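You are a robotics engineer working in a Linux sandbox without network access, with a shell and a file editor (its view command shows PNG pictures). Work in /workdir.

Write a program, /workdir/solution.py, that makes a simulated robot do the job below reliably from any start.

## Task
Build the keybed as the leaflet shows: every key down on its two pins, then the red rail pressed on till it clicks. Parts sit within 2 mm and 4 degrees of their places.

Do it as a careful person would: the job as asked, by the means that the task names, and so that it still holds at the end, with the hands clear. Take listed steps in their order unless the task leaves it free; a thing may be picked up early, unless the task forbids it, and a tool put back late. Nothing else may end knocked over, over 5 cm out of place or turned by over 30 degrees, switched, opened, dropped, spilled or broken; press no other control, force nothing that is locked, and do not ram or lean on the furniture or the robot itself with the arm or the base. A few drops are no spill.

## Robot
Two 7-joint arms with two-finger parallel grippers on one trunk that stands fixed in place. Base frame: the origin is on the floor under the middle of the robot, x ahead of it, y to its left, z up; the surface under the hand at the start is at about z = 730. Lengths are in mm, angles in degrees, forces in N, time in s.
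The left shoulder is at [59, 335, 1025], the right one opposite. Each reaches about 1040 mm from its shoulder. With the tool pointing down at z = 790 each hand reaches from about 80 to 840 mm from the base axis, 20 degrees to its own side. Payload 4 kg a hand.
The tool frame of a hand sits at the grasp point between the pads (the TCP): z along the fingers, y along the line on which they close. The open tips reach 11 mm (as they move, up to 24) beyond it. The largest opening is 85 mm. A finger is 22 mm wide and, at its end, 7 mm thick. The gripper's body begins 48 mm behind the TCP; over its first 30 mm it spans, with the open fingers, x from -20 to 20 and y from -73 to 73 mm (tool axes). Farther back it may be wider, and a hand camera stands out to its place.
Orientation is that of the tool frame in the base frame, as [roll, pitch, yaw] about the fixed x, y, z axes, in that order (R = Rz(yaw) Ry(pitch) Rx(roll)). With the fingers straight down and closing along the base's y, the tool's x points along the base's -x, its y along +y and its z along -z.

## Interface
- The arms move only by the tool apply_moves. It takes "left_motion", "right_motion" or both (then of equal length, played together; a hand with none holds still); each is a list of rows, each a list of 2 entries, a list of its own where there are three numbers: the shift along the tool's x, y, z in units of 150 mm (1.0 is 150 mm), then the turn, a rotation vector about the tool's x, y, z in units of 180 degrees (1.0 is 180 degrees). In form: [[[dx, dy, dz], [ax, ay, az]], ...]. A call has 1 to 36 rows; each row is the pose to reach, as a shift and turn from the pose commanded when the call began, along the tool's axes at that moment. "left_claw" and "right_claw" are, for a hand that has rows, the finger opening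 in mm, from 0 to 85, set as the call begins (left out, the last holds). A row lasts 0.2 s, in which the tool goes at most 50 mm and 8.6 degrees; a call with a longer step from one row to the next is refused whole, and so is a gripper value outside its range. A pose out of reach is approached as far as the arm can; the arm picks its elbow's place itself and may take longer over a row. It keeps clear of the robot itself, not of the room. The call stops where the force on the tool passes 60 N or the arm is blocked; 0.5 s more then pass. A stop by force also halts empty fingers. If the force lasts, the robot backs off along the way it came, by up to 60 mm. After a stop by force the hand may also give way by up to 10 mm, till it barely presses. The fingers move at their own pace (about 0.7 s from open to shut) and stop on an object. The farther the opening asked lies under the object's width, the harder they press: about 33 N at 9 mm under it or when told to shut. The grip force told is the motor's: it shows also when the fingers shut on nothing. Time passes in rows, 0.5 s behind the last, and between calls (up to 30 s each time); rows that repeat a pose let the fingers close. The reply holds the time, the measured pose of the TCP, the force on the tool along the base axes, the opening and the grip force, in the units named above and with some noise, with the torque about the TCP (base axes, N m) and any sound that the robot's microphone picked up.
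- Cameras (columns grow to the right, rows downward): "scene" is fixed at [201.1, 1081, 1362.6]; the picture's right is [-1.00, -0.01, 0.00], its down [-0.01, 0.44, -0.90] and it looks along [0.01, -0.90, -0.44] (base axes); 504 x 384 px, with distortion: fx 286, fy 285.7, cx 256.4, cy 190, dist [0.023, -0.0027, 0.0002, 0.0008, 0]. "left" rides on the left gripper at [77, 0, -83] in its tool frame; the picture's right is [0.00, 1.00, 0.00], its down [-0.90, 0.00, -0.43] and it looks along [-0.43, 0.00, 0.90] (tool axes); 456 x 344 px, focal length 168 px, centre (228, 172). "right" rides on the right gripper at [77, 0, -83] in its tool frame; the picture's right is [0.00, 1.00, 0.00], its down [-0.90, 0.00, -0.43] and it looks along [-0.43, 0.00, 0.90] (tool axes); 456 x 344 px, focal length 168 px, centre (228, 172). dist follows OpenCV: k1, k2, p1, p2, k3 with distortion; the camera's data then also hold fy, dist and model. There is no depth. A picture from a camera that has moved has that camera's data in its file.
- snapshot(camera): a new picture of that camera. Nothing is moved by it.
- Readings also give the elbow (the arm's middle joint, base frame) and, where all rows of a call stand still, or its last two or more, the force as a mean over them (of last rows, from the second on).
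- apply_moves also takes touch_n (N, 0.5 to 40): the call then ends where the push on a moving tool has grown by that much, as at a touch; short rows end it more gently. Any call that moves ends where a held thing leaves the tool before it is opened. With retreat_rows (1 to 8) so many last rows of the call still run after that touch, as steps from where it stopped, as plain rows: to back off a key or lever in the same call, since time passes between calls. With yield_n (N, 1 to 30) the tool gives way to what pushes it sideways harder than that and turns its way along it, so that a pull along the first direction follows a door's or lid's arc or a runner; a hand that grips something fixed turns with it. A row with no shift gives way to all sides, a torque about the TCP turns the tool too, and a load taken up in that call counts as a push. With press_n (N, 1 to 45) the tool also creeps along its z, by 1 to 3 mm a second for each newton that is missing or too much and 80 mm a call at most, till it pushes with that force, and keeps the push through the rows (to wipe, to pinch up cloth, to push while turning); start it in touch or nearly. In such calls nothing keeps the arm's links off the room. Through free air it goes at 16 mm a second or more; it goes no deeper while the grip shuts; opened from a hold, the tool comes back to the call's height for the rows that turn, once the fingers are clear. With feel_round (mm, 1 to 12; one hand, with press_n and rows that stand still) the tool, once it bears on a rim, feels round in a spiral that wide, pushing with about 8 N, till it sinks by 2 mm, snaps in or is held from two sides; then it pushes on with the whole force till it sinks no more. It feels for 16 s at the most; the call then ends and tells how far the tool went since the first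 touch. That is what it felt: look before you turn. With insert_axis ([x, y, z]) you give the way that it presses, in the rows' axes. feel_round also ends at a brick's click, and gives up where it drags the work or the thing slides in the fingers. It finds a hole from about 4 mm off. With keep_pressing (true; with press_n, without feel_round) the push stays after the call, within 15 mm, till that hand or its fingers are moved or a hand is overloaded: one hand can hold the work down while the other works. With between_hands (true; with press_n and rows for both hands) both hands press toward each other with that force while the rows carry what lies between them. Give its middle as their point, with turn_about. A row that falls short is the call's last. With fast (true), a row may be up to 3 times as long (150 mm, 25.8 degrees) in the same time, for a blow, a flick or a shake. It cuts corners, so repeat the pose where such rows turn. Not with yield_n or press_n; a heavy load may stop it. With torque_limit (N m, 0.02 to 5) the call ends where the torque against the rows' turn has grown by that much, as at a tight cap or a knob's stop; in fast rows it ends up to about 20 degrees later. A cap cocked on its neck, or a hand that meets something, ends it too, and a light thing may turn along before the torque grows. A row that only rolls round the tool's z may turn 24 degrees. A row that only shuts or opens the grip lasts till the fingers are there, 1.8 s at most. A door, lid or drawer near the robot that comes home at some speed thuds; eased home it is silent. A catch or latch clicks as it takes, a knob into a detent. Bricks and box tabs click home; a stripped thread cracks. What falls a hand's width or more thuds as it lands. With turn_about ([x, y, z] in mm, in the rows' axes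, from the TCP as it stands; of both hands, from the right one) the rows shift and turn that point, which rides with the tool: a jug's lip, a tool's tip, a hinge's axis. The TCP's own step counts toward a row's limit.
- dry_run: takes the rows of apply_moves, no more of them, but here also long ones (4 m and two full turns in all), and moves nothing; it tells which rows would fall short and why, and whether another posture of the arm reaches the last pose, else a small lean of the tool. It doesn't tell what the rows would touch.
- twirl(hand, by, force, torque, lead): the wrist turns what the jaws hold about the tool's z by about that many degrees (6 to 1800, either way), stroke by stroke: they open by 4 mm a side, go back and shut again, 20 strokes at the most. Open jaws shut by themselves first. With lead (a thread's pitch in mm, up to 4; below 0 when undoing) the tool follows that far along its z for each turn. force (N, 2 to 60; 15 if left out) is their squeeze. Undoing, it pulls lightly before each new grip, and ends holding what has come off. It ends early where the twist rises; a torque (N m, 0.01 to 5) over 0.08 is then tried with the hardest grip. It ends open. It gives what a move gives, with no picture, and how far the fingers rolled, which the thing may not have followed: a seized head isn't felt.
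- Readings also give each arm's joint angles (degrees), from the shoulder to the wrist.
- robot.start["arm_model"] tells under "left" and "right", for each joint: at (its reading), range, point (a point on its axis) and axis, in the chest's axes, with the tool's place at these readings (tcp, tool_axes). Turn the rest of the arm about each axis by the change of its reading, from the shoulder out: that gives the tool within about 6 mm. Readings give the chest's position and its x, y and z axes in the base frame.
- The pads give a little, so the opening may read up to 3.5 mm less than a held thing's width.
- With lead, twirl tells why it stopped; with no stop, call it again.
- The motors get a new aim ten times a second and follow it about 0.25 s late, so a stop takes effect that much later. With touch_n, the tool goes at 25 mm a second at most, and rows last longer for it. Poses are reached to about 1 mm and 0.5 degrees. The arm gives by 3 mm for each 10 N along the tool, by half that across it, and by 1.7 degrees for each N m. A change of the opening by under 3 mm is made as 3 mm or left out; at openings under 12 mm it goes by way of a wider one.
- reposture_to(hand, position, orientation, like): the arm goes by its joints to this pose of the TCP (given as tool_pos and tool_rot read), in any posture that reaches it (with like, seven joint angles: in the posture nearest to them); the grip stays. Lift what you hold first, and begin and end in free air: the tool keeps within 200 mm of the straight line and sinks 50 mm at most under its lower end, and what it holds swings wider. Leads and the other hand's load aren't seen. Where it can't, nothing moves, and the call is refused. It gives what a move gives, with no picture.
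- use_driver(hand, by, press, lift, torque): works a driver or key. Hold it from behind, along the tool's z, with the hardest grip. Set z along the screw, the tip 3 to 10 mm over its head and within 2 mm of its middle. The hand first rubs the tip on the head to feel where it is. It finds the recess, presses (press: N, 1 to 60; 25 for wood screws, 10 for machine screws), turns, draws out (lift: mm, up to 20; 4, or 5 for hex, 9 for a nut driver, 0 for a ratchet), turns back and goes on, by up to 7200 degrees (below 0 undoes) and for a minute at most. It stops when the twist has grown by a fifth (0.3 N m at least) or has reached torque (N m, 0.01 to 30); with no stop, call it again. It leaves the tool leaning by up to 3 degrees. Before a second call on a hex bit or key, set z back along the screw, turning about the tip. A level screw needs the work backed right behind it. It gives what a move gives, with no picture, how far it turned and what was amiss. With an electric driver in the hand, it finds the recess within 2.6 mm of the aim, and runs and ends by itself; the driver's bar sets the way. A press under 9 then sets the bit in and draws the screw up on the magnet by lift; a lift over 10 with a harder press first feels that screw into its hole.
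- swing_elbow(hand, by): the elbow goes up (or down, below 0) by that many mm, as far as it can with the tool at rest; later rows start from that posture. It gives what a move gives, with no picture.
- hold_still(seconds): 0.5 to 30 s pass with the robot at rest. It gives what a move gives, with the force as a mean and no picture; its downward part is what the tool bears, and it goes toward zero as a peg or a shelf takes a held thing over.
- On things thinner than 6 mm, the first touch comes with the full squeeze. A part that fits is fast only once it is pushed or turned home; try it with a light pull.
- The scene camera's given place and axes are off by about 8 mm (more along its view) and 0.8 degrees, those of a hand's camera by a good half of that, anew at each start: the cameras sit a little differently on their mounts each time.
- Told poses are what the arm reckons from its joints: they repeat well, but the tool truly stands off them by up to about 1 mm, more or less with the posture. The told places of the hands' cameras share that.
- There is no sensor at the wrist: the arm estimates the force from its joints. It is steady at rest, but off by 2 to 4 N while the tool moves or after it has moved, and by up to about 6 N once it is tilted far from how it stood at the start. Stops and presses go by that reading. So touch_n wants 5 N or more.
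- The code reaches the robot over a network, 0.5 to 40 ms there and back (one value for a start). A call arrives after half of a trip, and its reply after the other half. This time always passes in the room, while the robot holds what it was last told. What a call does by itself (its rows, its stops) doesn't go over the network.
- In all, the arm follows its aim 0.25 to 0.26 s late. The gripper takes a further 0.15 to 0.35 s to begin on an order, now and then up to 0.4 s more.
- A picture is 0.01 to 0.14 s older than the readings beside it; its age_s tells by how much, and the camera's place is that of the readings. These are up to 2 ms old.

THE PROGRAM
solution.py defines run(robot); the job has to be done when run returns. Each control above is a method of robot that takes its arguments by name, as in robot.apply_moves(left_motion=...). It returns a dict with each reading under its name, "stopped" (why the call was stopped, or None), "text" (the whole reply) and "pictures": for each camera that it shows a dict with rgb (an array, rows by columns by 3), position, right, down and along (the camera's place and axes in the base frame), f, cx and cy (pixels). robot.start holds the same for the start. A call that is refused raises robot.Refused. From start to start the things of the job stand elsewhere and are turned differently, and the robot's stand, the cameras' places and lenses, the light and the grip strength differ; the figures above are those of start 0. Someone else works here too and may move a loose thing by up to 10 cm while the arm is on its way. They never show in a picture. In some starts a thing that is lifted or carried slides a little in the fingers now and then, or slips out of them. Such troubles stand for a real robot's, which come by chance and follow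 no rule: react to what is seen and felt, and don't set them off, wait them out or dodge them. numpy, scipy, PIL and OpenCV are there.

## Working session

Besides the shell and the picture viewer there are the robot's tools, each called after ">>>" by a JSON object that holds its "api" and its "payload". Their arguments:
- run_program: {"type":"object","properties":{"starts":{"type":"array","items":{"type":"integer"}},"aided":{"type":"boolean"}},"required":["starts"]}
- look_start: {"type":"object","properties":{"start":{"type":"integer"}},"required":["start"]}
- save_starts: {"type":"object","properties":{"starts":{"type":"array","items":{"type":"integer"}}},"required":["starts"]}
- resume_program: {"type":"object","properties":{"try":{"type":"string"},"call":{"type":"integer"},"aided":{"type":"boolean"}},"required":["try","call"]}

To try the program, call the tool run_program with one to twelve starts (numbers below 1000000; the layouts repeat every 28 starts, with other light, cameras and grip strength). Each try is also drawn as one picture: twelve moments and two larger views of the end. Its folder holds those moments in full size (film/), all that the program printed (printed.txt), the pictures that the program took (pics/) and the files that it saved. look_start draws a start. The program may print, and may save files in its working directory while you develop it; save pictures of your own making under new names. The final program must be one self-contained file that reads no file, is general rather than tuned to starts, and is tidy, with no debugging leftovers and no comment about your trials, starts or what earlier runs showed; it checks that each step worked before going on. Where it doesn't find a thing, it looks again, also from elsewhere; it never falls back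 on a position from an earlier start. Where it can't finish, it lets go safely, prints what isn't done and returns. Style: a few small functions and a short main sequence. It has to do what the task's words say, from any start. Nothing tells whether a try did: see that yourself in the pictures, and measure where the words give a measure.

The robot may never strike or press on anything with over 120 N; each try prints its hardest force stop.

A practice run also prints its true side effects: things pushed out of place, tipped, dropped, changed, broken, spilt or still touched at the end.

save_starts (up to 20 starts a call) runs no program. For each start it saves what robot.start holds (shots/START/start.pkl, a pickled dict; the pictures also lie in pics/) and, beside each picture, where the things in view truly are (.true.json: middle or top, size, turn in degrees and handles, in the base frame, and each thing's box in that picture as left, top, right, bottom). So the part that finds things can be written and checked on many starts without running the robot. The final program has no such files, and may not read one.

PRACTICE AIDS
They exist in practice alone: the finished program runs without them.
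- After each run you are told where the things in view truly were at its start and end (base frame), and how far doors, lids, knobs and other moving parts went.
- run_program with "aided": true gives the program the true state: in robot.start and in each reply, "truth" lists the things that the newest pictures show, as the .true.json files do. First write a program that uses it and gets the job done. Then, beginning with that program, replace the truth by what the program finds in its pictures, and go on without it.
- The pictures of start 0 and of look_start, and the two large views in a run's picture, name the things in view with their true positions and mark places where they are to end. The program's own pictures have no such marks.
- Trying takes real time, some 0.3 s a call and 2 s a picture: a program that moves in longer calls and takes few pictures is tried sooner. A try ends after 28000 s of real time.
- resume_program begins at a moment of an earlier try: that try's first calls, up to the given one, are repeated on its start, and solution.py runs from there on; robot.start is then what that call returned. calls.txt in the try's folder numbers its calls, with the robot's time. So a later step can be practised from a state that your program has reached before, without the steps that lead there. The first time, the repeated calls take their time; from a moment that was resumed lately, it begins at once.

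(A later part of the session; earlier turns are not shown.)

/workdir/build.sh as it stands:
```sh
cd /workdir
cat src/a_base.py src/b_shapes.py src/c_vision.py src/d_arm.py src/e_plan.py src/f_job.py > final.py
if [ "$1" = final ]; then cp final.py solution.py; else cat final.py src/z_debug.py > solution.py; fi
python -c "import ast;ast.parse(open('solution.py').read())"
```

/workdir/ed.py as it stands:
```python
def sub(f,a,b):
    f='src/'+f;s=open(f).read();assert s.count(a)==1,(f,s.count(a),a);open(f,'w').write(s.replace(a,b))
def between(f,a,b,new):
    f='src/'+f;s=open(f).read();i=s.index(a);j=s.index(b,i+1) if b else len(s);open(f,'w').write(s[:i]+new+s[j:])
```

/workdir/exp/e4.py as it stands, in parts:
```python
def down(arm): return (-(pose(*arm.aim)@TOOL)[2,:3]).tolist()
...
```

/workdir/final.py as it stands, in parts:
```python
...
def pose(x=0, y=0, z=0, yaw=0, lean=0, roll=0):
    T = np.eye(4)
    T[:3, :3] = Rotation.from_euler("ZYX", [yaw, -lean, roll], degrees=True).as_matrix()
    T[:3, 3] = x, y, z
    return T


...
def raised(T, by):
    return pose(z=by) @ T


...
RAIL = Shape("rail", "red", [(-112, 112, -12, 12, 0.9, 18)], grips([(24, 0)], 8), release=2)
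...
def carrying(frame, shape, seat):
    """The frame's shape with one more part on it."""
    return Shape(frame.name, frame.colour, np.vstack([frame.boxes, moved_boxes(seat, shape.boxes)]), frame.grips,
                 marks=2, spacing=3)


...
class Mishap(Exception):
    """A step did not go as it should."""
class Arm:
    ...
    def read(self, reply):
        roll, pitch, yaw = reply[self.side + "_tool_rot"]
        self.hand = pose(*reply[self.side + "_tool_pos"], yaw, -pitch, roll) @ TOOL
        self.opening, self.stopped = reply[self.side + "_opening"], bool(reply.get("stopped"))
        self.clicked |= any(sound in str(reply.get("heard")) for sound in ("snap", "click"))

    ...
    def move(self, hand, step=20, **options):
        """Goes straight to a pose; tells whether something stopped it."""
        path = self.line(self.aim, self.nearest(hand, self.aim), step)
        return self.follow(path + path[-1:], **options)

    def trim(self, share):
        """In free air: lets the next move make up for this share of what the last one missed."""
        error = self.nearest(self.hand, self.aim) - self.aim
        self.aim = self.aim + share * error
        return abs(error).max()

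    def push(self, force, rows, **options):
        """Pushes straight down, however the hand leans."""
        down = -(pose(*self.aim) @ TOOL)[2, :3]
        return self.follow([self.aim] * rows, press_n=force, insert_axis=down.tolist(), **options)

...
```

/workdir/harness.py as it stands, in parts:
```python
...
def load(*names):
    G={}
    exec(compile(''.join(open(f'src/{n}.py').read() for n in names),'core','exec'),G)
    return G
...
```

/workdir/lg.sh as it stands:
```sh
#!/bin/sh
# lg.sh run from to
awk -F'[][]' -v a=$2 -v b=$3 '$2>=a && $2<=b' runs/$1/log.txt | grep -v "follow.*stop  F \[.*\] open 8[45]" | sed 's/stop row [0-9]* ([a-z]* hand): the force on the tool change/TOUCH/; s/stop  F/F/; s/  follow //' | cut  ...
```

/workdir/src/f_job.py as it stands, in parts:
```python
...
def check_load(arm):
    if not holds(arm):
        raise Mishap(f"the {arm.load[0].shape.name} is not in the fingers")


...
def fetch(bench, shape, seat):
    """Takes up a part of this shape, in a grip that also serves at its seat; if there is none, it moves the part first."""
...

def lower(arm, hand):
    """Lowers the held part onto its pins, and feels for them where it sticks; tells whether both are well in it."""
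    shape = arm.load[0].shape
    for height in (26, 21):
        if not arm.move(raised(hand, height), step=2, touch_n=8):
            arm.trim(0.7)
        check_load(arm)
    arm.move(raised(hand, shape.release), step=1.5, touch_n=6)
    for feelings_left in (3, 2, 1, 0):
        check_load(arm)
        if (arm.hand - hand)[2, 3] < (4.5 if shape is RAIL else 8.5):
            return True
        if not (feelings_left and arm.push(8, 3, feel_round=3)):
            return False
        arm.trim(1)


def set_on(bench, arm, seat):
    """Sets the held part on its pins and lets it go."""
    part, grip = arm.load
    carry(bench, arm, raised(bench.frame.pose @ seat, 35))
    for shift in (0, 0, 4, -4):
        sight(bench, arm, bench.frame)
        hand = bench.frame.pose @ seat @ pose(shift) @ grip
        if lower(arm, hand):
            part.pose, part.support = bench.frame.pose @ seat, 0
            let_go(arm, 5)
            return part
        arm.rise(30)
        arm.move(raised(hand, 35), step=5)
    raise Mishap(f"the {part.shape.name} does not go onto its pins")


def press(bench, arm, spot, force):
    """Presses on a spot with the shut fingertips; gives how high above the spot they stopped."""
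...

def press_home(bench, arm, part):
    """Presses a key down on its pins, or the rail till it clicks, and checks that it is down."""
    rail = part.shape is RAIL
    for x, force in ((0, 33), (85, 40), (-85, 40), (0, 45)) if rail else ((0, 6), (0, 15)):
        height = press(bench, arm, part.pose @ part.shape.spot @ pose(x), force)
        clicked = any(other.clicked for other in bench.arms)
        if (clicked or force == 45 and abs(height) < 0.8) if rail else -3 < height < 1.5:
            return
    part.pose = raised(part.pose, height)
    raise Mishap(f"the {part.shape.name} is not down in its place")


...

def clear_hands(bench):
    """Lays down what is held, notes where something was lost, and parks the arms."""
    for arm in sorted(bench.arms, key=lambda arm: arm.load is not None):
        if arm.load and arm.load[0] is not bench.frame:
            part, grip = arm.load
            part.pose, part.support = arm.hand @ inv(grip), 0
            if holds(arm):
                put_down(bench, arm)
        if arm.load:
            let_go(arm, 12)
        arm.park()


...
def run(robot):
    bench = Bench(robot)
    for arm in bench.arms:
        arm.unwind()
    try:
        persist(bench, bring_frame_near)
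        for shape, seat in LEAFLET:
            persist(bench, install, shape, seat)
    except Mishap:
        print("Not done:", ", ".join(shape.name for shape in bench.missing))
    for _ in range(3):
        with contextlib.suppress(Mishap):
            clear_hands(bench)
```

>>> {"api": "run_program", "payload": {"starts": [59,67,76,136,97,82,90,106]}}

```text
start 59: the program ran to its end; ended at 1136 s after 531 calls; force stops 0; side effects: none; picture: runs/024_start59/film.png
truly, at the start (base frame, mm): keybed frame middle [691.0, -23.0, 747.0], turned -90.0 degrees; low c piano key middle [494.0, -41.0, 738.0], turned -75.0 degrees; black piano key middle [464.0, 199.0, 744.0], turned -99.0 degrees; d piano key middle [482.0, 100.0, 738.0], turned -89.0 degrees; black piano key middle [795.0, -189.0, 744.0], turned -99.0 degrees; e piano key middle [494.0, -202.0, 738.0], turned -90.0 degrees; f piano key middle [513.0, 146.0, 738.0], turned 89.0 degrees; black piano key middle [783.0, 196.0, 744.0], turned -46.0 degrees; g piano key middle [486.0, -328.0, 738.0], turned 151.0 degrees; black piano key middle [462.0, 283.0, 744.0], turned 48.0 degrees; a piano key middle [585.0, 285.0, 738.0], turned -103.0 degrees; black piano key middle [685.0, 178.0, 744.0], turned -92.0 degrees; b piano key middle [501.0, -141.0, 738.0], turned -95.0 degrees; high c piano key middle [493.0, 45.0, 738.0], turned -92.0 degrees; key rail middle [700.0, -335.0, 739.0], turned 126.0 degrees; claw arm middle [505.0, 401.0, 759.0], turned -75.0 degrees
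truly, at the end (base frame, mm): keybed frame middle [675.0, -27.0, 747.0], turned -91.0 degrees; low c piano key middle [681.0, 55.0, 751.0], turned -91.0 degrees; black piano key middle [703.0, -24.0, 757.0], turned -91.0 degrees; d piano key middle [680.0, 31.0, 751.0], turned -91.0 degrees; black piano key middle [703.0, -51.0, 757.0], turned -91.0 degrees; e piano key middle [680.0, 8.0, 751.0], turned -91.0 degrees; f piano key middle [679.0, -15.0, 751.0], turned -92.0 degrees; black piano key middle [702.0, -78.0, 757.0], turned -91.0 degrees; g piano key middle [679.0, -39.0, 751.0], turned -92.0 degrees; black piano key middle [704.0, 17.0, 757.0], turned -91.0 degrees; a piano key middle [678.0, -62.0, 751.0], turned -91.0 degrees; black piano key middle [705.0, 45.0, 757.0], turned -91.0 degrees; b piano key middle [678.0, -86.0, 751.0], turned -92.0 degrees; high c piano key middle [677.0, -109.0, 751.0], turned -91.0 degrees; key rail middle [739.0, -28.0, 763.0], turned -91.0 degrees; brown mailer left front ear middle [475.0, -474.0, 731.0], turned to -0.0 degrees (shut 90.0, open 0.0)
truly, parts that move: brown mailer left front ear turns from 90 (shut) to 0 (open) degrees: -0 at the start, -0 to -0 on the way, -0 at the end; brown mailer left inner wall turns from 90 (shut) to 0 (open) degrees: -0 at the start, -0 to -0 on the way, -0 at the end; brown mailer left lid wing turns from 90 (shut) to 0 (open) degrees: 0 at the start, 0 to 0 on the way, 0 at the end; brown mailer front wall turns from 90 (shut) to 0 (open) degrees: 0 at the start, 0 to 0 on the way, 0 at the end; brown mailer left back ear turns from 90 (shut) to 0 (open) degrees: 0 at the start, 0 to 0 on the way, 0 at the end
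Trying again: the G key is not where it was
Trying again: the left arm was stopped on its way

start 67: the program ran to its end; ended at 710 s after 351 calls; force stops 0; side effects: none; picture: runs/024_start67/film.png
truly, at the start (base frame, mm): keybed frame middle [711.0, -4.0, 747.0], turned -93.0 degrees; low c piano key middle [490.0, -47.0, 738.0], turned -91.0 degrees; black piano key middle [720.0, 170.0, 744.0], turned -57.0 degrees; d piano key middle [641.0, 237.0, 738.0], turned 11.0 degrees; black piano key middle [658.0, -184.0, 744.0], turned -50.0 degrees; e piano key middle [486.0, -169.0, 738.0], turned -89.0 degrees; f piano key middle [486.0, -273.0, 738.0], turned -84.0 degrees; black piano key middle [515.0, 312.0, 744.0], turned -12.0 degrees; g piano key middle [509.0, -212.0, 738.0], turned -93.0 degrees; black piano key middle [505.0, 236.0, 744.0], turned 87.0 degrees; a piano key middle [487.0, 177.0, 738.0], turned -71.0 degrees; black piano key middle [858.0, 252.0, 744.0], turned -78.0 degrees; b piano key middle [539.0, -102.0, 738.0], turned -103.0 degrees; high c piano key middle [507.0, 65.0, 738.0], turned 69.0 degrees; key rail middle [677.0, -310.0, 739.0], turned 153.0 degrees; claw arm middle [505.0, 401.0, 759.0], turned -75.0 degrees
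truly, at the end (base frame, mm): keybed frame middle [676.0, 15.0, 747.0], turned -91.0 degrees; low c piano key middle [680.0, 97.0, 751.0], turned -91.0 degrees; black piano key middle [705.0, 87.0, 757.0], turned -91.0 degrees; d piano key middle [680.0, 74.0, 751.0], turned -91.0 degrees; black piano key middle [703.0, -9.0, 757.0], turned -91.0 degrees; e piano key middle [680.0, 50.0, 751.0], turned -91.0 degrees; f piano key middle [679.0, 27.0, 751.0], turned -91.0 degrees; black piano key middle [703.0, 18.0, 757.0], turned -91.0 degrees; g piano key middle [679.0, 3.0, 751.0], turned -91.0 degrees; black piano key middle [704.0, 59.0, 757.0], turned -91.0 degrees; a piano key middle [678.0, -20.0, 751.0], turned -91.0 degrees; black piano key middle [702.0, -36.0, 757.0], turned -90.0 degrees; b piano key middle [678.0, -44.0, 751.0], turned -91.0 degrees; high c piano key middle [677.0, -67.0, 751.0], turned -91.0 degrees; key rail middle [739.0, 14.0, 763.0], turned -91.0 degrees; brown mailer left front ear middle [475.0, -474.0, 731.0], turned to -0.0 degrees (shut 90.0, open 0.0)
truly, parts that move: brown mailer left front ear turns from 90 (shut) to 0 (open) degrees: -0 at the start, -0 to -0 on the way, -0 at the end; brown mailer left inner wall turns from 90 (shut) to 0 (open) degrees: -0 at the start, -0 to -0 on the way, -0 at the end; brown mailer left lid wing turns from 90 (shut) to 0 (open) degrees: 0 at the start, 0 to 0 on the way, 0 at the end

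start 76: the program ran to its end; ended at 994 s after 479 calls; force stops 0; side effects: none; picture: runs/024_start76/film.png
truly, at the start (base frame, mm): keybed frame middle [693.0, -35.0, 747.0], turned -88.0 degrees; low c piano key middle [521.0, -55.0, 738.0], turned -91.0 degrees; black piano key middle [692.0, 236.0, 744.0], turned 107.0 degrees; d piano key middle [505.0, 162.0, 738.0], turned -95.0 degrees; black piano key middle [645.0, -268.0, 744.0], turned 165.0 degrees; e piano key middle [418.0, -279.0, 738.0], turned 3.0 degrees; f piano key middle [497.0, 8.0, 738.0], turned -87.0 degrees; black piano key middle [694.0, 148.0, 744.0], turned -72.0 degrees; g piano key middle [539.0, -244.0, 738.0], turned -128.0 degrees; black piano key middle [609.0, 153.0, 744.0], turned -19.0 degrees; a piano key middle [454.0, 277.0, 738.0], turned 24.0 degrees; black piano key middle [614.0, 255.0, 744.0], turned -165.0 degrees; b piano key middle [505.0, -136.0, 738.0], turned -84.0 degrees; high c piano key middle [515.0, 57.0, 738.0], turned -88.0 degrees; key rail middle [734.0, -304.0, 739.0], turned 86.0 degrees; brown mailer left inner wall middle [545.0, -401.0, 731.0], turned to -0.0 degrees (shut 90.0, open 0.0)
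truly, at the end (base frame, mm): keybed frame middle [679.0, -40.0, 747.0], turned -93.0 degrees; low c piano key middle [687.0, 42.0, 751.0], turned -94.0 degrees; d piano key middle [686.0, 19.0, 751.0], turned -93.0 degrees; black piano key middle [706.0, -38.0, 757.0], turned -94.0 degrees; e piano key middle [685.0, -4.0, 751.0], turned -93.0 degrees; f piano key middle [683.0, -28.0, 751.0], turned -93.0 degrees; black piano key middle [711.0, 31.0, 757.0], turned -93.0 degrees; g piano key middle [682.0, -52.0, 751.0], turned -93.0 degrees; black piano key middle [709.0, 3.0, 757.0], turned -93.0 degrees; a piano key middle [681.0, -75.0, 751.0], turned -93.0 degrees; black piano key middle [705.0, -65.0, 757.0], turned -93.0 degrees; b piano key middle [679.0, -98.0, 751.0], turned -93.0 degrees; key rail middle [743.0, -43.0, 763.0], turned 87.0 degrees; brown mailer left front ear middle [475.0, -474.0, 731.0], turned to -0.0 degrees (shut 90.0, open 0.0); brown mailer front wall middle [474.0, -565.0, 731.0], turned to 0.0 degrees (shut 90.0, open 0.0); claw arm middle [505.0, 401.0, 759.0], turned -75.0 degrees
truly, parts that move: brown mailer left inner wall turns from 90 (shut) to 0 (open) degrees: -0 at the start, -0 to -0 on the way, -0 at the end; brown mailer left front ear turns from 90 (shut) to 0 (open) degrees: -0 at the start, -0 to -0 on the way, -0 at the end; brown mailer left lid wing turns from 90 (shut) to 0 (open) degrees: 0 at the start, 0 to 0 on the way, 0 at the end; brown mailer left back ear turns from 90 (shut) to 0 (open) degrees: 0 at the start, 0 to 0 on the way, 0 at the end; brown mailer left wall top turns from 90 (shut) to 0 (open) degrees: -0 at the start, -0 to -0 on the way, -0 at the end; brown mailer front wall turns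 from 90 (shut) to 0 (open) degrees: 0 at the start, 0 to 0 on the way, 0 at the end
Trying again: the right arm was stopped on its way

start 136: the program ran to its end; ended at 784 s after 382 calls; force stops 0; side effects: none; picture: runs/024_start136/film.png
truly, at the start (base frame, mm): keybed frame middle [733.0, 36.0, 747.0], turned -97.0 degrees; low c piano key middle [466.0, -281.0, 738.0], turned 138.0 degrees; black piano key middle [703.0, 286.0, 744.0], turned -86.0 degrees; d piano key middle [484.0, 177.0, 738.0], turned -88.0 degrees; black piano key middle [772.0, -284.0, 744.0], turned -81.0 degrees; e piano key middle [500.0, -119.0, 738.0], turned -89.0 degrees; f piano key middle [558.0, 30.0, 738.0], turned -70.0 degrees; black piano key middle [774.0, -146.0, 744.0], turned -106.0 degrees; g piano key middle [535.0, -172.0, 738.0], turned -88.0 degrees; black piano key middle [547.0, 266.0, 744.0], turned 98.0 degrees; a piano key middle [463.0, 328.0, 738.0], turned -178.0 degrees; black piano key middle [667.0, 220.0, 744.0], turned 143.0 degrees; b piano key middle [483.0, -45.0, 738.0], turned -94.0 degrees; high c piano key middle [548.0, 106.0, 738.0], turned -86.0 degrees; key rail middle [739.0, -203.0, 739.0], turned -5.0 degrees; bent model leg middle [616.0, 435.0, 769.0], turned -70.0 degrees
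truly, at the end (base frame, mm): keybed frame middle [689.0, 41.0, 747.0], turned -89.0 degrees; low c piano key middle [691.0, 123.0, 751.0], turned -89.0 degrees; black piano key middle [717.0, 45.0, 757.0], turned -89.0 degrees; d piano key middle [691.0, 100.0, 751.0], turned -89.0 degrees; black piano key middle [717.0, 18.0, 757.0], turned -88.0 degrees; e piano key middle [691.0, 76.0, 751.0], turned -89.0 degrees; f piano key middle [692.0, 53.0, 751.0], turned -89.0 degrees; black piano key middle [718.0, -9.0, 757.0], turned -89.0 degrees; g piano key middle [693.0, 30.0, 751.0], turned -89.0 degrees; black piano key middle [716.0, 114.0, 757.0], turned -89.0 degrees; a piano key middle [693.0, 6.0, 751.0], turned -89.0 degrees; black piano key middle [716.0, 86.0, 757.0], turned -89.0 degrees; b piano key middle [694.0, -18.0, 751.0], turned -89.0 degrees; high c piano key middle [694.0, -41.0, 751.0], turned -89.0 degrees; key rail middle [753.0, 42.0, 763.0], turned -89.0 degrees; brown mailer front wall middle [474.0, -515.0, 731.0], turned to 0.0 degrees (shut 90.0, open 0.0)
truly, parts that move: brown mailer front wall turns from 90 (shut) to 0 (open) degrees: 0 at the start, 0 to 0 on the way, 0 at the end; brown mailer left wall top turns from 90 (shut) to 0 (open) degrees: -0 at the start, -0 to -0 on the way, -0 at the end; brown mailer left outer wall turns from 90 (shut) to 0 (open) degrees: -0 at the start, -0 to -0 on the way, -0 at the end; brown mailer left inner wall turns from 90 (shut) to 0 (open) degrees: -0 at the start, -0 to -0 on the way, -0 at the end; brown mailer left lid wing turns from 90 (shut) to 0 (open) degrees: 0 at the start, 0 to 0 on the way, 0 at the end; brown mailer left back ear turns from 90 (shut) to 0 (open) degrees: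 0 at the start, 0 to 0 on the way, 0 at the end; brown mailer lid turns from 90 (shut) to 0 (open) degrees: -0 at the start, -0 to -0 on the way, -0 at the end; brown mailer tuck flap turns from 90 (shut) to 0 (open) degrees: -0 at the start, -0 to -0 on the way, -0 at the end

start 97: the program ran to its end; ended at 886 s after 430 calls; force stops 0; side effects: none; picture: runs/024_start97/film.png
truly, at the start (base frame, mm): keybed frame middle [708.0, -88.0, 747.0], turned -94.0 degrees; low c piano key middle [520.0, -106.0, 738.0], turned -86.0 degrees; black piano key middle [488.0, 243.0, 744.0], turned -100.0 degrees; d piano key middle [559.0, 175.0, 738.0], turned -79.0 degrees; black piano key middle [693.0, -282.0, 744.0], turned 74.0 degrees; e piano key middle [542.0, -259.0, 738.0], turned -78.0 degrees; f piano key middle [524.0, -62.0, 738.0], turned -88.0 degrees; black piano key middle [748.0, 189.0, 744.0], turned 125.0 degrees; g piano key middle [444.0, -325.0, 738.0], turned 3.0 degrees; black piano key middle [755.0, 93.0, 744.0], turned -123.0 degrees; a piano key middle [456.0, 117.0, 738.0], turned -171.0 degrees; black piano key middle [596.0, 76.0, 744.0], turned 124.0 degrees; b piano key middle [509.0, -189.0, 738.0], turned -93.0 degrees; high c piano key middle [495.0, 4.0, 738.0], turned -101.0 degrees; key rail middle [626.0, -351.0, 739.0], turned 168.0 degrees; brown mailer left inner wall middle [545.0, -451.0, 731.0], turned to -0.0 degrees (shut 90.0, open 0.0)
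truly, at the end (base frame, mm): keybed frame middle [706.0, -88.0, 747.0], turned -93.0 degrees; low c piano key middle [713.0, -6.0, 751.0], turned -93.0 degrees; d piano key middle [711.0, -30.0, 751.0], turned -92.0 degrees; e piano key middle [711.0, -53.0, 751.0], turned -93.0 degrees; f piano key middle [710.0, -76.0, 751.0], turned -93.0 degrees; g piano key middle [709.0, -100.0, 751.0], turned -92.0 degrees; a piano key middle [708.0, -123.0, 751.0], turned -92.0 degrees; b piano key middle [707.0, -146.0, 751.0], turned -92.0 degrees; high c piano key middle [705.0, -170.0, 751.0], turned -93.0 degrees; key rail middle [770.0, -91.0, 763.0], turned -93.0 degrees; brown mailer left front ear middle [475.0, -524.0, 731.0], turned to -0.0 degrees (shut 90.0, open 0.0); model hip block middle [515.0, 490.0, 742.0], turned -78.0 degrees; claw arm middle [505.0, 351.0, 759.0], turned -75.0 degrees; brown mailer front wall middle [474.0, -615.0, 731.0], turned to 0.0 degrees (shut 90.0, open 0.0); brown mailer left wall top middle [545.0, -481.0, 731.0], turned to -0.0 degrees (shut 90.0, open 0.0); brown mailer left inner wall middle [545.0, -451.0, 731.0], turned to -0.0 degrees (shut 90.0, open 0.0)
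truly, parts that move: brown mailer left inner wall turns from 90 (shut) to 0 (open) degrees: -0 at the start, -0 to -0 on the way, -0 at the end; brown mailer left front ear turns from 90 (shut) to 0 (open) degrees: -0 at the start, -0 to -0 on the way, -0 at the end; brown mailer left lid wing turns from 90 (shut) to 0 (open) degrees: 0 at the start, 0 to 0 on the way, 0 at the end; brown mailer left wall top turns from 90 (shut) to 0 (open) degrees: -0 at the start, -0 to -0 on the way, -0 at the end; brown mailer front wall turns from 90 (shut) to 0 (open) degrees: 0 at the start, 0 to 0 on the way, 0 at the end; brown mailer left outer wall turns from 90 (shut) to 0 (open) degrees: -0 at the start, -0 to -0 on the way, -0 at the end; brown mailer left back ear turns from 90 (shut) to 0 (open) degrees: 0 at the start, 0 to 0 on the way, 0 at the end; brown mailer tuck flap turns from 90 (shut) to 0 (open) degrees: -0 at the start, -0 to -0 on the way, -0 at the end
Trying again: the fingers came down on something at the rail

start 82: the program ran to its end; ended at 688 s after 338 calls; force stops 0; side effects: none; picture: runs/024_start82/film.png
truly, at the start (base frame, mm): keybed frame middle [680.0, -62.0, 747.0], turned -92.0 degrees; low c piano key middle [436.0, -105.0, 738.0], turned -83.0 degrees; black piano key middle [633.0, 149.0, 744.0], turned -171.0 degrees; d piano key middle [495.0, 59.0, 738.0], turned -93.0 degrees; black piano key middle [542.0, -243.0, 744.0], turned 44.0 degrees; e piano key middle [716.0, -254.0, 738.0], turned 89.0 degrees; f piano key middle [475.0, -52.0, 738.0], turned -90.0 degrees; black piano key middle [637.0, 81.0, 744.0], turned -88.0 degrees; g piano key middle [407.0, -338.0, 738.0], turned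 177.0 degrees; black piano key middle [709.0, 169.0, 744.0], turned -24.0 degrees; a piano key middle [463.0, 132.0, 738.0], turned -89.0 degrees; black piano key middle [422.0, 230.0, 744.0], turned -116.0 degrees; b piano key middle [463.0, -171.0, 738.0], turned -98.0 degrees; high c piano key middle [433.0, 5.0, 738.0], turned -94.0 degrees; key rail middle [589.0, -359.0, 739.0], turned -28.0 degrees; claw arm middle [455.0, 351.0, 759.0], turned -75.0 degrees
truly, at the end (base frame, mm): keybed frame middle [680.0, -62.0, 747.0], turned -92.0 degrees; low c piano key middle [686.0, 20.0, 751.0], turned -92.0 degrees; black piano key middle [707.0, -87.0, 757.0], turned -91.0 degrees; d piano key middle [685.0, -4.0, 751.0], turned -92.0 degrees; black piano key middle [709.0, -18.0, 757.0], turned -92.0 degrees; e piano key middle [684.0, -27.0, 751.0], turned -92.0 degrees; f piano key middle [684.0, -50.0, 751.0], turned -92.0 degrees; black piano key middle [710.0, 10.0, 757.0], turned -92.0 degrees; g piano key middle [683.0, -74.0, 751.0], turned -92.0 degrees; black piano key middle [706.0, -114.0, 757.0], turned -92.0 degrees; a piano key middle [682.0, -97.0, 751.0], turned -92.0 degrees; black piano key middle [707.0, -60.0, 757.0], turned -92.0 degrees; b piano key middle [680.0, -121.0, 751.0], turned -92.0 degrees; high c piano key middle [680.0, -144.0, 751.0], turned -92.0 degrees; key rail middle [744.0, -64.0, 763.0], turned -92.0 degrees; brown mailer left front ear middle [425.0, -524.0, 731.0], turned to -0.0 degrees (shut 90.0, open 0.0)
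truly, parts that move: brown mailer left front ear turns from 90 (shut) to 0 (open) degrees: -0 at the start, -0 to -0 on the way, -0 at the end; brown mailer left inner wall turns from 90 (shut) to 0 (open) degrees: -0 at the start, -0 to -0 on the way, -0 at the end; brown mailer left lid wing turns from 90 (shut) to 0 (open) degrees: 0 at the start, 0 to 0 on the way, 0 at the end; brown mailer front wall turns from 90 (shut) to 0 (open) degrees: 0 at the start, 0 to 0 on the way, 0 at the end; brown mailer left outer wall turns from 90 (shut) to 0 (open) degrees: -0 at the start, -0 to -0 on the way, -0 at the end; brown mailer left wall top turns from 90 (shut) to 0 (open) degrees: -0 at the start, -0 to -0 on the way, -0 at the end

start 90: the program ran to its end; ended at 819 s after 383 calls; force stops 0; side effects: none; picture: runs/024_start90/film.png
truly, at the start (base frame, mm): keybed frame middle [663.0, -162.0, 747.0], turned -85.0 degrees; low c piano key middle [486.0, -102.0, 738.0], turned -95.0 degrees; black piano key middle [440.0, 156.0, 744.0], turned 59.0 degrees; d piano key middle [447.0, 75.0, 738.0], turned -91.0 degrees; black piano key middle [480.0, -355.0, 744.0], turned 87.0 degrees; e piano key middle [469.0, -277.0, 738.0], turned -113.0 degrees; f piano key middle [467.0, -48.0, 738.0], turned -91.0 degrees; black piano key middle [695.0, 148.0, 744.0], turned 73.0 degrees; g piano key middle [627.0, -403.0, 738.0], turned -76.0 degrees; black piano key middle [736.0, 232.0, 744.0], turned 147.0 degrees; a piano key middle [525.0, 259.0, 738.0], turned 84.0 degrees; black piano key middle [637.0, 74.0, 744.0], turned -80.0 degrees; b piano key middle [472.0, -199.0, 738.0], turned -84.0 degrees; high c piano key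 middle [460.0, -4.0, 738.0], turned -88.0 degrees; key rail middle [699.0, -336.0, 739.0], turned -4.0 degrees; bent model leg middle [566.0, 335.0, 769.0], turned -70.0 degrees
truly, at the end (base frame, mm): keybed frame middle [674.0, -170.0, 747.0], turned -90.0 degrees; low c piano key middle [678.0, -87.0, 751.0], turned -90.0 degrees; black piano key middle [701.0, -96.0, 757.0], turned -90.0 degrees; black piano key middle [702.0, -219.0, 757.0], turned -90.0 degrees; key rail middle [738.0, -170.0, 763.0], turned 90.0 degrees; brown mailer left front ear middle [425.0, -524.0, 731.0], turned to -0.0 degrees (shut 90.0, open 0.0); model hip block middle [465.0, 490.0, 742.0], turned -78.0 degrees; claw arm middle [455.0, 351.0, 759.0], turned -75.0 degrees; brown mailer front wall middle [424.0, -615.0, 731.0], turned to 0.0 degrees (shut 90.0, open 0.0); brown mailer left wall top middle [495.0, -480.0, 731.0], turned to -0.0 degrees (shut 90.0, open 0.0); brown mailer left inner wall middle [495.0, -450.0, 731.0], turned to -0.0 degrees (shut 90.0, open 0.0); brown mailer left outer wall middle [495.0, -511.0, 731.0], turned to -0.0 degrees (shut 90.0, open 0.0); brown mailer middle [495.0, -615.0, 731.0], turned -90.0 degrees; brown mailer left back ear middle [565.0, -524.0, 731.0], turned to 0.0 degrees (shut 90.0, open 0.0); brown mailer right front ear middle [425.0, -706.0, 731.0], turned to -0.0 degrees (shut 90.0, open 0.0); brown mailer back wall middle [567.0, -615.0, 731.0], turned to -0.0 degrees (shut 90.0, open 0.0)
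truly, parts that move: brown mailer left front ear turns from 90 (shut) to 0 (open) degrees: -0 at the start, -0 to -0 on the way, -0 at the end; brown mailer left inner wall turns from 90 (shut) to 0 (open) degrees: -0 at the start, -0 to -0 on the way, -0 at the end; brown mailer left lid wing turns from 90 (shut) to 0 (open) degrees: 0 at the start, 0 to 0 on the way, 0 at the end; brown mailer front wall turns from 90 (shut) to 0 (open) degrees: 0 at the start, 0 to 0 on the way, 0 at the end; brown mailer left wall top turns from 90 (shut) to 0 (open) degrees: -0 at the start, -0 to -0 on the way, -0 at the end; brown mailer left outer wall turns from 90 (shut) to 0 (open) degrees: -0 at the start, -0 to -0 on the way, -0 at the end; brown mailer left back ear turns from 90 (shut) to 0 (open) degrees: 0 at the start, 0 to 0 on the way, 0 at the end; brown mailer right front ear turns from 90 (shut) to 0 (open) degrees: -0 at the start, -0 to -0 on the way, -0 at the end

start 106: the program ran to its end; ended at 838 s after 398 calls; force stops 0; side effects: none; picture: runs/024_start106/film.png
truly, at the start (base frame, mm): keybed frame middle [721.0, -158.0, 747.0], turned -80.0 degrees; low c piano key middle [528.0, -168.0, 738.0], turned -95.0 degrees; black piano key middle [769.0, 95.0, 744.0], turned -116.0 degrees; d piano key middle [519.0, -59.0, 738.0], turned -84.0 degrees; black piano key middle [445.0, -388.0, 744.0], turned -110.0 degrees; e piano key middle [477.0, -327.0, 738.0], turned 78.0 degrees; f piano key middle [662.0, -332.0, 738.0], turned -107.0 degrees; black piano key middle [675.0, 4.0, 744.0], turned 75.0 degrees; g piano key middle [415.0, -135.0, 738.0], turned 2.0 degrees; black piano key middle [540.0, 156.0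, 744.0], turned -7.0 degrees; a piano key middle [589.0, 68.0, 738.0], turned -100.0 degrees; black piano key middle [473.0, 73.0, 744.0], turned -22.0 degrees; b piano key middle [665.0, -509.0, 738.0], turned 111.0 degrees; high c piano key middle [535.0, -116.0, 738.0], turned -90.0 degrees; key rail middle [618.0, -426.0, 739.0], turned 5.0 degrees; claw arm middle [505.0, 251.0, 759.0], turned -75.0 degrees
truly, at the end (base frame, mm): keybed frame middle [687.0, -99.0, 747.0], turned -83.0 degrees; low c piano key middle [680.0, -17.0, 751.0], turned -83.0 degrees; black piano key middle [721.0, -145.0, 757.0], turned -83.0 degrees; d piano key middle [684.0, -40.0, 751.0], turned -83.0 degrees; black piano key middle [718.0, -119.0, 757.0], turned -83.0 degrees; e piano key middle [686.0, -64.0, 751.0], turned -83.0 degrees; f piano key middle [689.0, -86.0, 751.0], turned -83.0 degrees; black piano key middle [706.0, -23.0, 757.0], turned -83.0 degrees; g piano key middle [692.0, -110.0, 751.0], turned -83.0 degrees; black piano key middle [714.0, -92.0, 757.0], turned -83.0 degrees; a piano key middle [695.0, -133.0, 751.0], turned -82.0 degrees; black piano key middle [709.0, -51.0, 757.0], turned -83.0 degrees; b piano key middle [698.0, -156.0, 751.0], turned -83.0 degrees; high c piano key middle [701.0, -180.0, 751.0], turned -83.0 degrees; key rail middle [751.0, -91.0, 763.0], turned -83.0 degrees; model hip block middle [515.0, 390.0, 742.0], turned -78.0 degrees
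truly, parts that move: brown mailer left inner wall turns from 90 (shut) to 0 (open) degrees: -0 at the start, -0 to -0 on the way, -0 at the end; brown mailer left front ear turns from 90 (shut) to 0 (open) degrees: -0 at the start, -0 to -0 on the way, -0 at the end; brown mailer left lid wing turns from 90 (shut) to 0 (open) degrees: 0 at the start, 0 to 0 on the way, 0 at the end
```

```bash
cd /workdir; python summ.py 024
```

```text
start106 h -0.3..0.6 xy sd [0.3 0.3] felt4.2; 390:snap; P33:-0.3
start136 h -0.4..0.1 xy sd [0.3 0.2] felt2.8; 375:snap; P33:-0.1
start59 h -1.4..-0.3 xy sd [0.3 0.4] 145:!G the G key is not where it was; 360:!black SLIP; 418:HANDOVER; felt5.0; felt2.4; 524:snap; P33:-1.3
start67 h -0.3..0.3 xy sd [0.4 0.3] felt1.6; 343:snap; P33:0.5
start76 h -0.1..0.2 xy sd [0.8 0.6] 337:!rail SLIP; felt1.8?; felt3.0; 472:snap; P33:0.3
start82 h -0.4..0.1 xy sd [0.3 0.2] felt1.9; 331:snap; P33:0.0
start90 h -0.9..-0.5 xy sd [1. 1.] felt1.4?; felt4.1; felt2.1?; felt1.6?; felt3.7; 376:snap; P33:-0.5
start97 h -0.4..-0.1 xy sd [0.3 0.3] 339:!rail the fingers came down on something at the rail; felt1.1?; felt3.8; 423:snap; P33:0.4
```

```bash
cd /workdir && ./lg.sh 024_start97 322 345 | cut -c1-180; ./lg.sh 024_start97 345 410 | grep -v "^\[[0-9]*\] \(left\|right\)" | cut -c1-200
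```

```text
[322] right [706.2, -138.3, 821.7, -183.7, -15.1, -0.0] {} err [1.0, -0.2, -0.6, 0.1, 0.3, -0.3] F [0.8, -1.1, -2.6] open 11.6 
[323]   refine view 46 frame moved [-0.2, 0.0, -0.0, 0.0, -0.0, 0.0] at [708.3, -88.0, 730.0, -3.6, -0.0, 0.0] support 0.6
[323]   refine view 46 frame moved [-0.2, 0.0, -0.0, 0.0, -0.0, 0.0] at [708.3, -88.0, 730.0, -3.6, -0.0, 0.0] support 0.6
[324] right [706.1, -138.3, 812.7, -183.6, -15.1, -0.0] {'touch_n': 8} err [0.2, 0.1, -1.2, 0.1, -0.0, 0.1] F [-0.6, 1.1, -2.9] open 11.6 
[325] right [706.1, -138.3, 807.7, -183.6, -15.1, -0.0] {'touch_n': 8} err [0.3, 0.3, 0.4, 0.1, -0.0, 0.1] F [1.0, 0.2, -0.6] open 11.6 
[326] right [706.1, -138.3, 788.7, -183.6, -15.1, -0.0] {'touch_n': 6} err [0.2, 0.0, -0.5, 0.1, -0.0, 0.1] F [-0.1, 0.1, -1.0] open 11.6 
[326] set_on [-0.1, -0.0, 1.4, 0.1, 0.0, -0.1] False
[327] right [706.1, -138.3, 788.7, -183.6, -15.1, -0.0] {'right_claw': 16.6} err [0.1, 0.0, -0.5, -0.4, -0.0, 0.2] F [-2.1, 0.3, -2.9] open 16.8 
[328] right [706.1, -138.3, 816.7, -183.6, -15.1, -0.0] {} err [0.2, -0.7, -0.0, -0.4, -0.0, 0.2] F [-0.2, -0.8, -2.7] open 16.8 
[329] right [705.9, -137.6, 816.6, -184.0, -15.1, 0.1] {'right_claw': 0.0} err [-0.0, 0.1, -0.0, -0.0, -0.0, 0.0] F [-0.1, -0.8, -2.7] open 0.0 
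[330] right [728.6, -139.7, 816.6, -183.6, -10.0, -0.0] {} err [-0.4, 0.1, 0.3, 0.0, -0.0, -0.3] F [-0.3, 0.3, -2.0] open 0.0 
[331] right [728.6, -139.7, 789.6, -183.6, -10.0, -0.0] {'touch_n': 6} err [-1.1, 0.2, 6.8, 0.0, -0.0, -0.2] TOUCH F [-0.3, -0.6, -1.0] open 0.0 
[332] right [728.6, -139.7, 828.7, -183.6, -10.0, -0.0] {} err [0.5, 0.1, 0.1, 0.0, -0.0, -0.2] F [0.3, 0.3, -2.7] open 0.0 
[332] press 6 N height -0.1 0s
[332] install rail
[332] lay_aside rail
[332] take right rail at [626.5, -350.9, 729.9, 167.7, -0.0, 0.0] grip [24.0, 0.0, 32.1, 0.0, -0.0, 0.0]
[333] right [728.1, -139.8, 828.7, -183.6, -10.0, -0.2] {'right_claw': 45.0} err [0.2, 0.0, -0.3, -0.0, -0.0, 0.0] F [0.3, 0.3, -2.7] open 45.2 
[334] right [603.1, -345.8, 807.0, -192.3, -0.0, 0.0] {} err [-0.0, -0.1, 0.0, 0.3, -0.2, 0.1] F [-0.9, -0.8, -1.6] open 45.2 
[335]   refine view 47 rail moved [0.1, -0.2, -0.0, -0.1, 0.0, 0.0] at [626.5, -350.7, 730.0, 167.6, 0.0, 0.0] support 0.73
[336] right [603.1, -345.7, 807.0, -192.1, -0.1, 0.1] {'right_claw': 34.0} err [-0.0, -0.0, 0.1, -0.4, -0.1, 0.0] F [0.4, -1.1, -1.1] open 34.0 
[337] right [603.1, -345.6, 790.1, -192.4, 0.0, 0.0] {} err [-0.3, 0.4, 0.9, -0.1, -0.1, 0.2] F [0.5, -0.8, -0.7] open 34.0 
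[338] right [603.1, -345.6, 762.1, -192.4, 0.0, 0.0] {'touch_n': 8} err [-0.6, -0.5, 8.8, -0.1, 0.1, 0.1] TOUCHd F [1.4, 1.2, -1.9] open 34.0 
[339] right [603.1, -345.6, 790.1, -192.4, 0.0, 0.0] {} err [-0.6, -0.4, 0.0, -0.1, 0.1, 0.1] F [1.7, -1.7, -4.5] open 34.0 
[339] MISHAP the fingers came down on something at the rail
[340] right [330.0, -480.0, 980.0, -90.0, -0.0, 0.0] {} err [-0.9, 1.1, 0.3, -0.2, -0.0, 0.1] F [1.4, -1.6, -1.3] open 34.0 
[341] survey 48
[385] hunt rail from [644.0, -363.0, 730.0, 179.0, 0.0, 0.0] within 110: [698.0, -382.0, 730.0, 167.0, 0.0, 0.0] roll 0 support 0.62 21s
[385] survey wall 810 fr[709.0, -88.0, -4.0]0.63 ra[698.0, -382.0, 167.0]0.62 24s
[385] install rail
[385] lay_aside rail
[385] take right rail at [697.7, -382.4, 729.9, -12.7, -0.0, -0.0] grip [19.8, 0.0, 33.6, 180.0, -10.0, 0.0]
[388]   refine view 68 rail moved [-0.8, -0.2, -0.0, 0.1, -0.0, -0.0] at [696.9, -382.5, 730.0, -12.6, -0.0, -0.0] support 0.72
[392] put_down right
[396] take right rail at [665.0, -325.0, 730.0, 60.0, -0.0, 0.0] grip [12.0, 0.0, 34.4, 180.0, -30.0, 0.0]
[399]   refine view 69 rail moved [0.6, -0.1, -0.0, -0.2, -0.0, -0.0] at [665.4, -324.5, 730.0, 59.8, -0.0, -0.0] support 0.74
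[399]   refine view 69 rail moved [0.6, -0.1, -0.0, -0.2, -0.0, -0.0] at [665.4, -324.5, 730.0, 59.8, -0.0, -0.0] support 0.74
[406]   refine view 70 frame moved [0.6, -0.3, 0.0, 0.2, 0.0, 0.0] at [709.2, -88.3, 730.0, -3.5, 0.0, 0.0] support 0.73
[406]   refine view 70 frame moved [0.6, -0.3, 0.0, 0.2, 0.0, 0.0] at [709.2, -88.3, 730.0, -3.5, 0.0, 0.0] support 0.73
[409] set_on [-0.4, 0.4, 6.5, 0.3, -0.0, 0.1] False
[410] felt [-0.6, 1.0, 1.1, 0.9, 0.5, 0.4] 
```

```bash
cd /workdir && python - <<'EOF'
from ed import *
between('f_job.py','def lower(','def set_on(','''def lower(arm, hand):
    """Lowers the held part onto its pins, and feels for them where it sticks; tells whether both are well in it."""
    shape = arm.load[0].shape
    deep_enough = hand[2, 3] + (4.5 if shape is RAIL else 8.5)
    for height in (26, 21):
        if not arm.move(raised(hand, height), step=2, touch_n=8):
            arm.trim(0.7)
        check_load(arm)
    arm.move(raised(hand, shape.release), step=1.5, touch_n=6)
    for _ in range(3):
        check_load(arm)
        if arm.hand[2, 3] < deep_enough or not arm.push(8, 3, feel_round=3):
            break
        arm.trim(1)
    check_load(arm)
    return arm.hand[2, 3] < deep_enough


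''')
between('f_job.py','def press_home(','def clear_hands(','''def press_key(bench, arm, key):
    """Presses a key lightly; tells whether it is down."""
    return any(-3 < press(bench, arm, key.pose @ key.shape.spot, force) < 1.5 for force in (6, 15))


def press_rail(bench, arm, rail):
    """Presses the rail till it clicks, in the middle and then at the ends; tells whether it is down."""
    for x, force in ((0, 33), (85, 40), (-85, 40), (0, 45)):
        height = press(bench, arm, rail.pose @ RAIL.spot @ pose(x), force)
        if any(other.clicked for other in bench.arms):
            return True
    return abs(height) < 0.8


def install(bench, shape, seat):
    """Brings a part of this shape to its seat on the frame and presses it home."""
    arm = fetch(bench, shape, seat)
    part = set_on(bench, arm, seat)
    if not (press_rail if shape is RAIL else press_key)(bench, arm, part):
        raise Mishap(f"the {shape.name} is not down in its place")
    bench.loose.remove(part)
    bench.missing.remove(shape)
    bench.frame.shape = carrying(bench.frame.shape, shape, seat)


''')
sub('f_job.py','contextlib.suppress(Mishap)','contextlib.suppress(Mishap, robot.Refused)')
EOF
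sh build.sh; awk 'length>125' final.py | wc -l; awk 'length>120' final.py | wc -l; python -m pyflakes final.py 2>&1 | head
```

```text
4
13
python3.13: No module named pyflakes
```

```bash
cd /workdir && sed -i 's/spot, force) < 1.5 for force/spot, force) < 2 for force/' src/f_job.py && sh build.sh && awk 'length>120 {print FILENAME": "FNR": "$0}' src/[a-f]_*.py; python - <<'EOF'
import ast,re
s=open('/workdir/final.py').read();t=ast.parse(s)
names=set()
for n in ast.walk(t):
    if isinstance(n,(ast.FunctionDef,ast.ClassDef)): names.add(n.name)
    if isinstance(n,ast.Name): names.add(n.id)
    if isinstance(n,ast.Attribute) and isinstance(n.ctx,ast.Store): names.add(n.attr)
    if isinstance(n,ast.arg): names.add(n.arg)
    if isinstance(n,ast.alias): names.add(n.asname or n.name)
print([n for n in names if len(re.findall(r'\b'+re.escape(n)+r'\b',s))<2])
print([(n.name) for n in ast.walk(t) if isinstance(n,ast.FunctionDef) and not ast.get_docstring(n)])
print(len(s.split('\n')))
EOF
```

```text
src/b_shapes.py: 18:     return np.reshape(both_sides((-12, 12, pad - 0.5, pad + 9, tip - 1, tip + 42), (-10, 10, pad, pad + 16, tip + 10, 50),
src/b_shapes.py: 90:                                      (23, 43, -5.95, 5.95, 0.7, 10)], grips([(-5, 0), (-20, 0), (10, 0)], 18.2), release=2)
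src/c_vision.py: 59:         return steps[best[1]] + finer[best].clip(-0.25, 0.25), peak[best] / (peak[best] + 2 + 0.06 * profile.mean((1, 2)))
src/c_vision.py: 119: NEARBY = np.array([pose(x, y, 0, yaw) for x in np.arange(-20, 21, 2.5) for y in range(-8, 9, 2) for yaw in range(-12, 13, 3)])
src/c_vision.py: 157:     view = View({**views[0].picture, "rgb": np.median([view.picture["rgb"] for view in views], axis=0)}, mount, pose(), 85)
src/c_vision.py: 246:     table = [{kind: refine(Part(kind, place.pose), views, others, IN_PLACE) for kind in set(wanted)} for place in places]
src/c_vision.py: 268:     points = apply(part.pose, [(x, box[1].mean(), box[2].mean()) for box in part.shape.boxes for x in np.linspace(*box[0], 9)])
src/d_arm.py: 14:         self.shoulder, self.rest = np.array([59, 335 * self.sign, 1025]), pose(330, 480 * self.sign, 980, 90 * self.sign)
src/d_arm.py: 18:         camera[:3, :3] = Rotation.from_matrix(np.transpose([picture[k] for k in ("right", "down", "along")])).as_matrix()
src/d_arm.py: 41:         dip = np.arccos(np.clip((span ** 2 + 314 ** 2 - 421 ** 2) / (628 * span), -1, 1)) - np.arcsin(wrist[..., 2] / span)
src/e_plan.py: 175:     hardest = np.max([np.min([effort(bench, arm, shifts @ frame.pose @ seat, shape.grips) for arm in bench.arms], axis=(0, 2))
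src/f_job.py: 100:     prices = np.array([price(effort(bench, other, spot[None], hands)[0]) * 2 + 0.3 * (other is not arm) for other in bench.arms])
src/f_job.py: 160:     """Takes up a part of this shape, in a grip that also serves at its seat; if there is none, it moves the part first."""
['set', 'Exception', 'run', 'str']
['pose', 'coords', 'apply', 'raised', 'level', 'wrap', 'both_sides', 'white_key', 'gripper', 'moved_boxes', 'ways_up', 'twist', 'sightings', 'slopes', 'gap', 'refine', 'find_frame', 'price', 'awkwardness', 'holds', 'check_load', 'let_go', 'run', '__init__', '__init__', 'on_table', 'ready', '__init__', 'camera', 'at', 'doubt', '__init__', 'read', 'look', 'nearest', 'line', 'set_fingers', 'park', '__init__', 'parts', 'unseen', 'use']
1121
```

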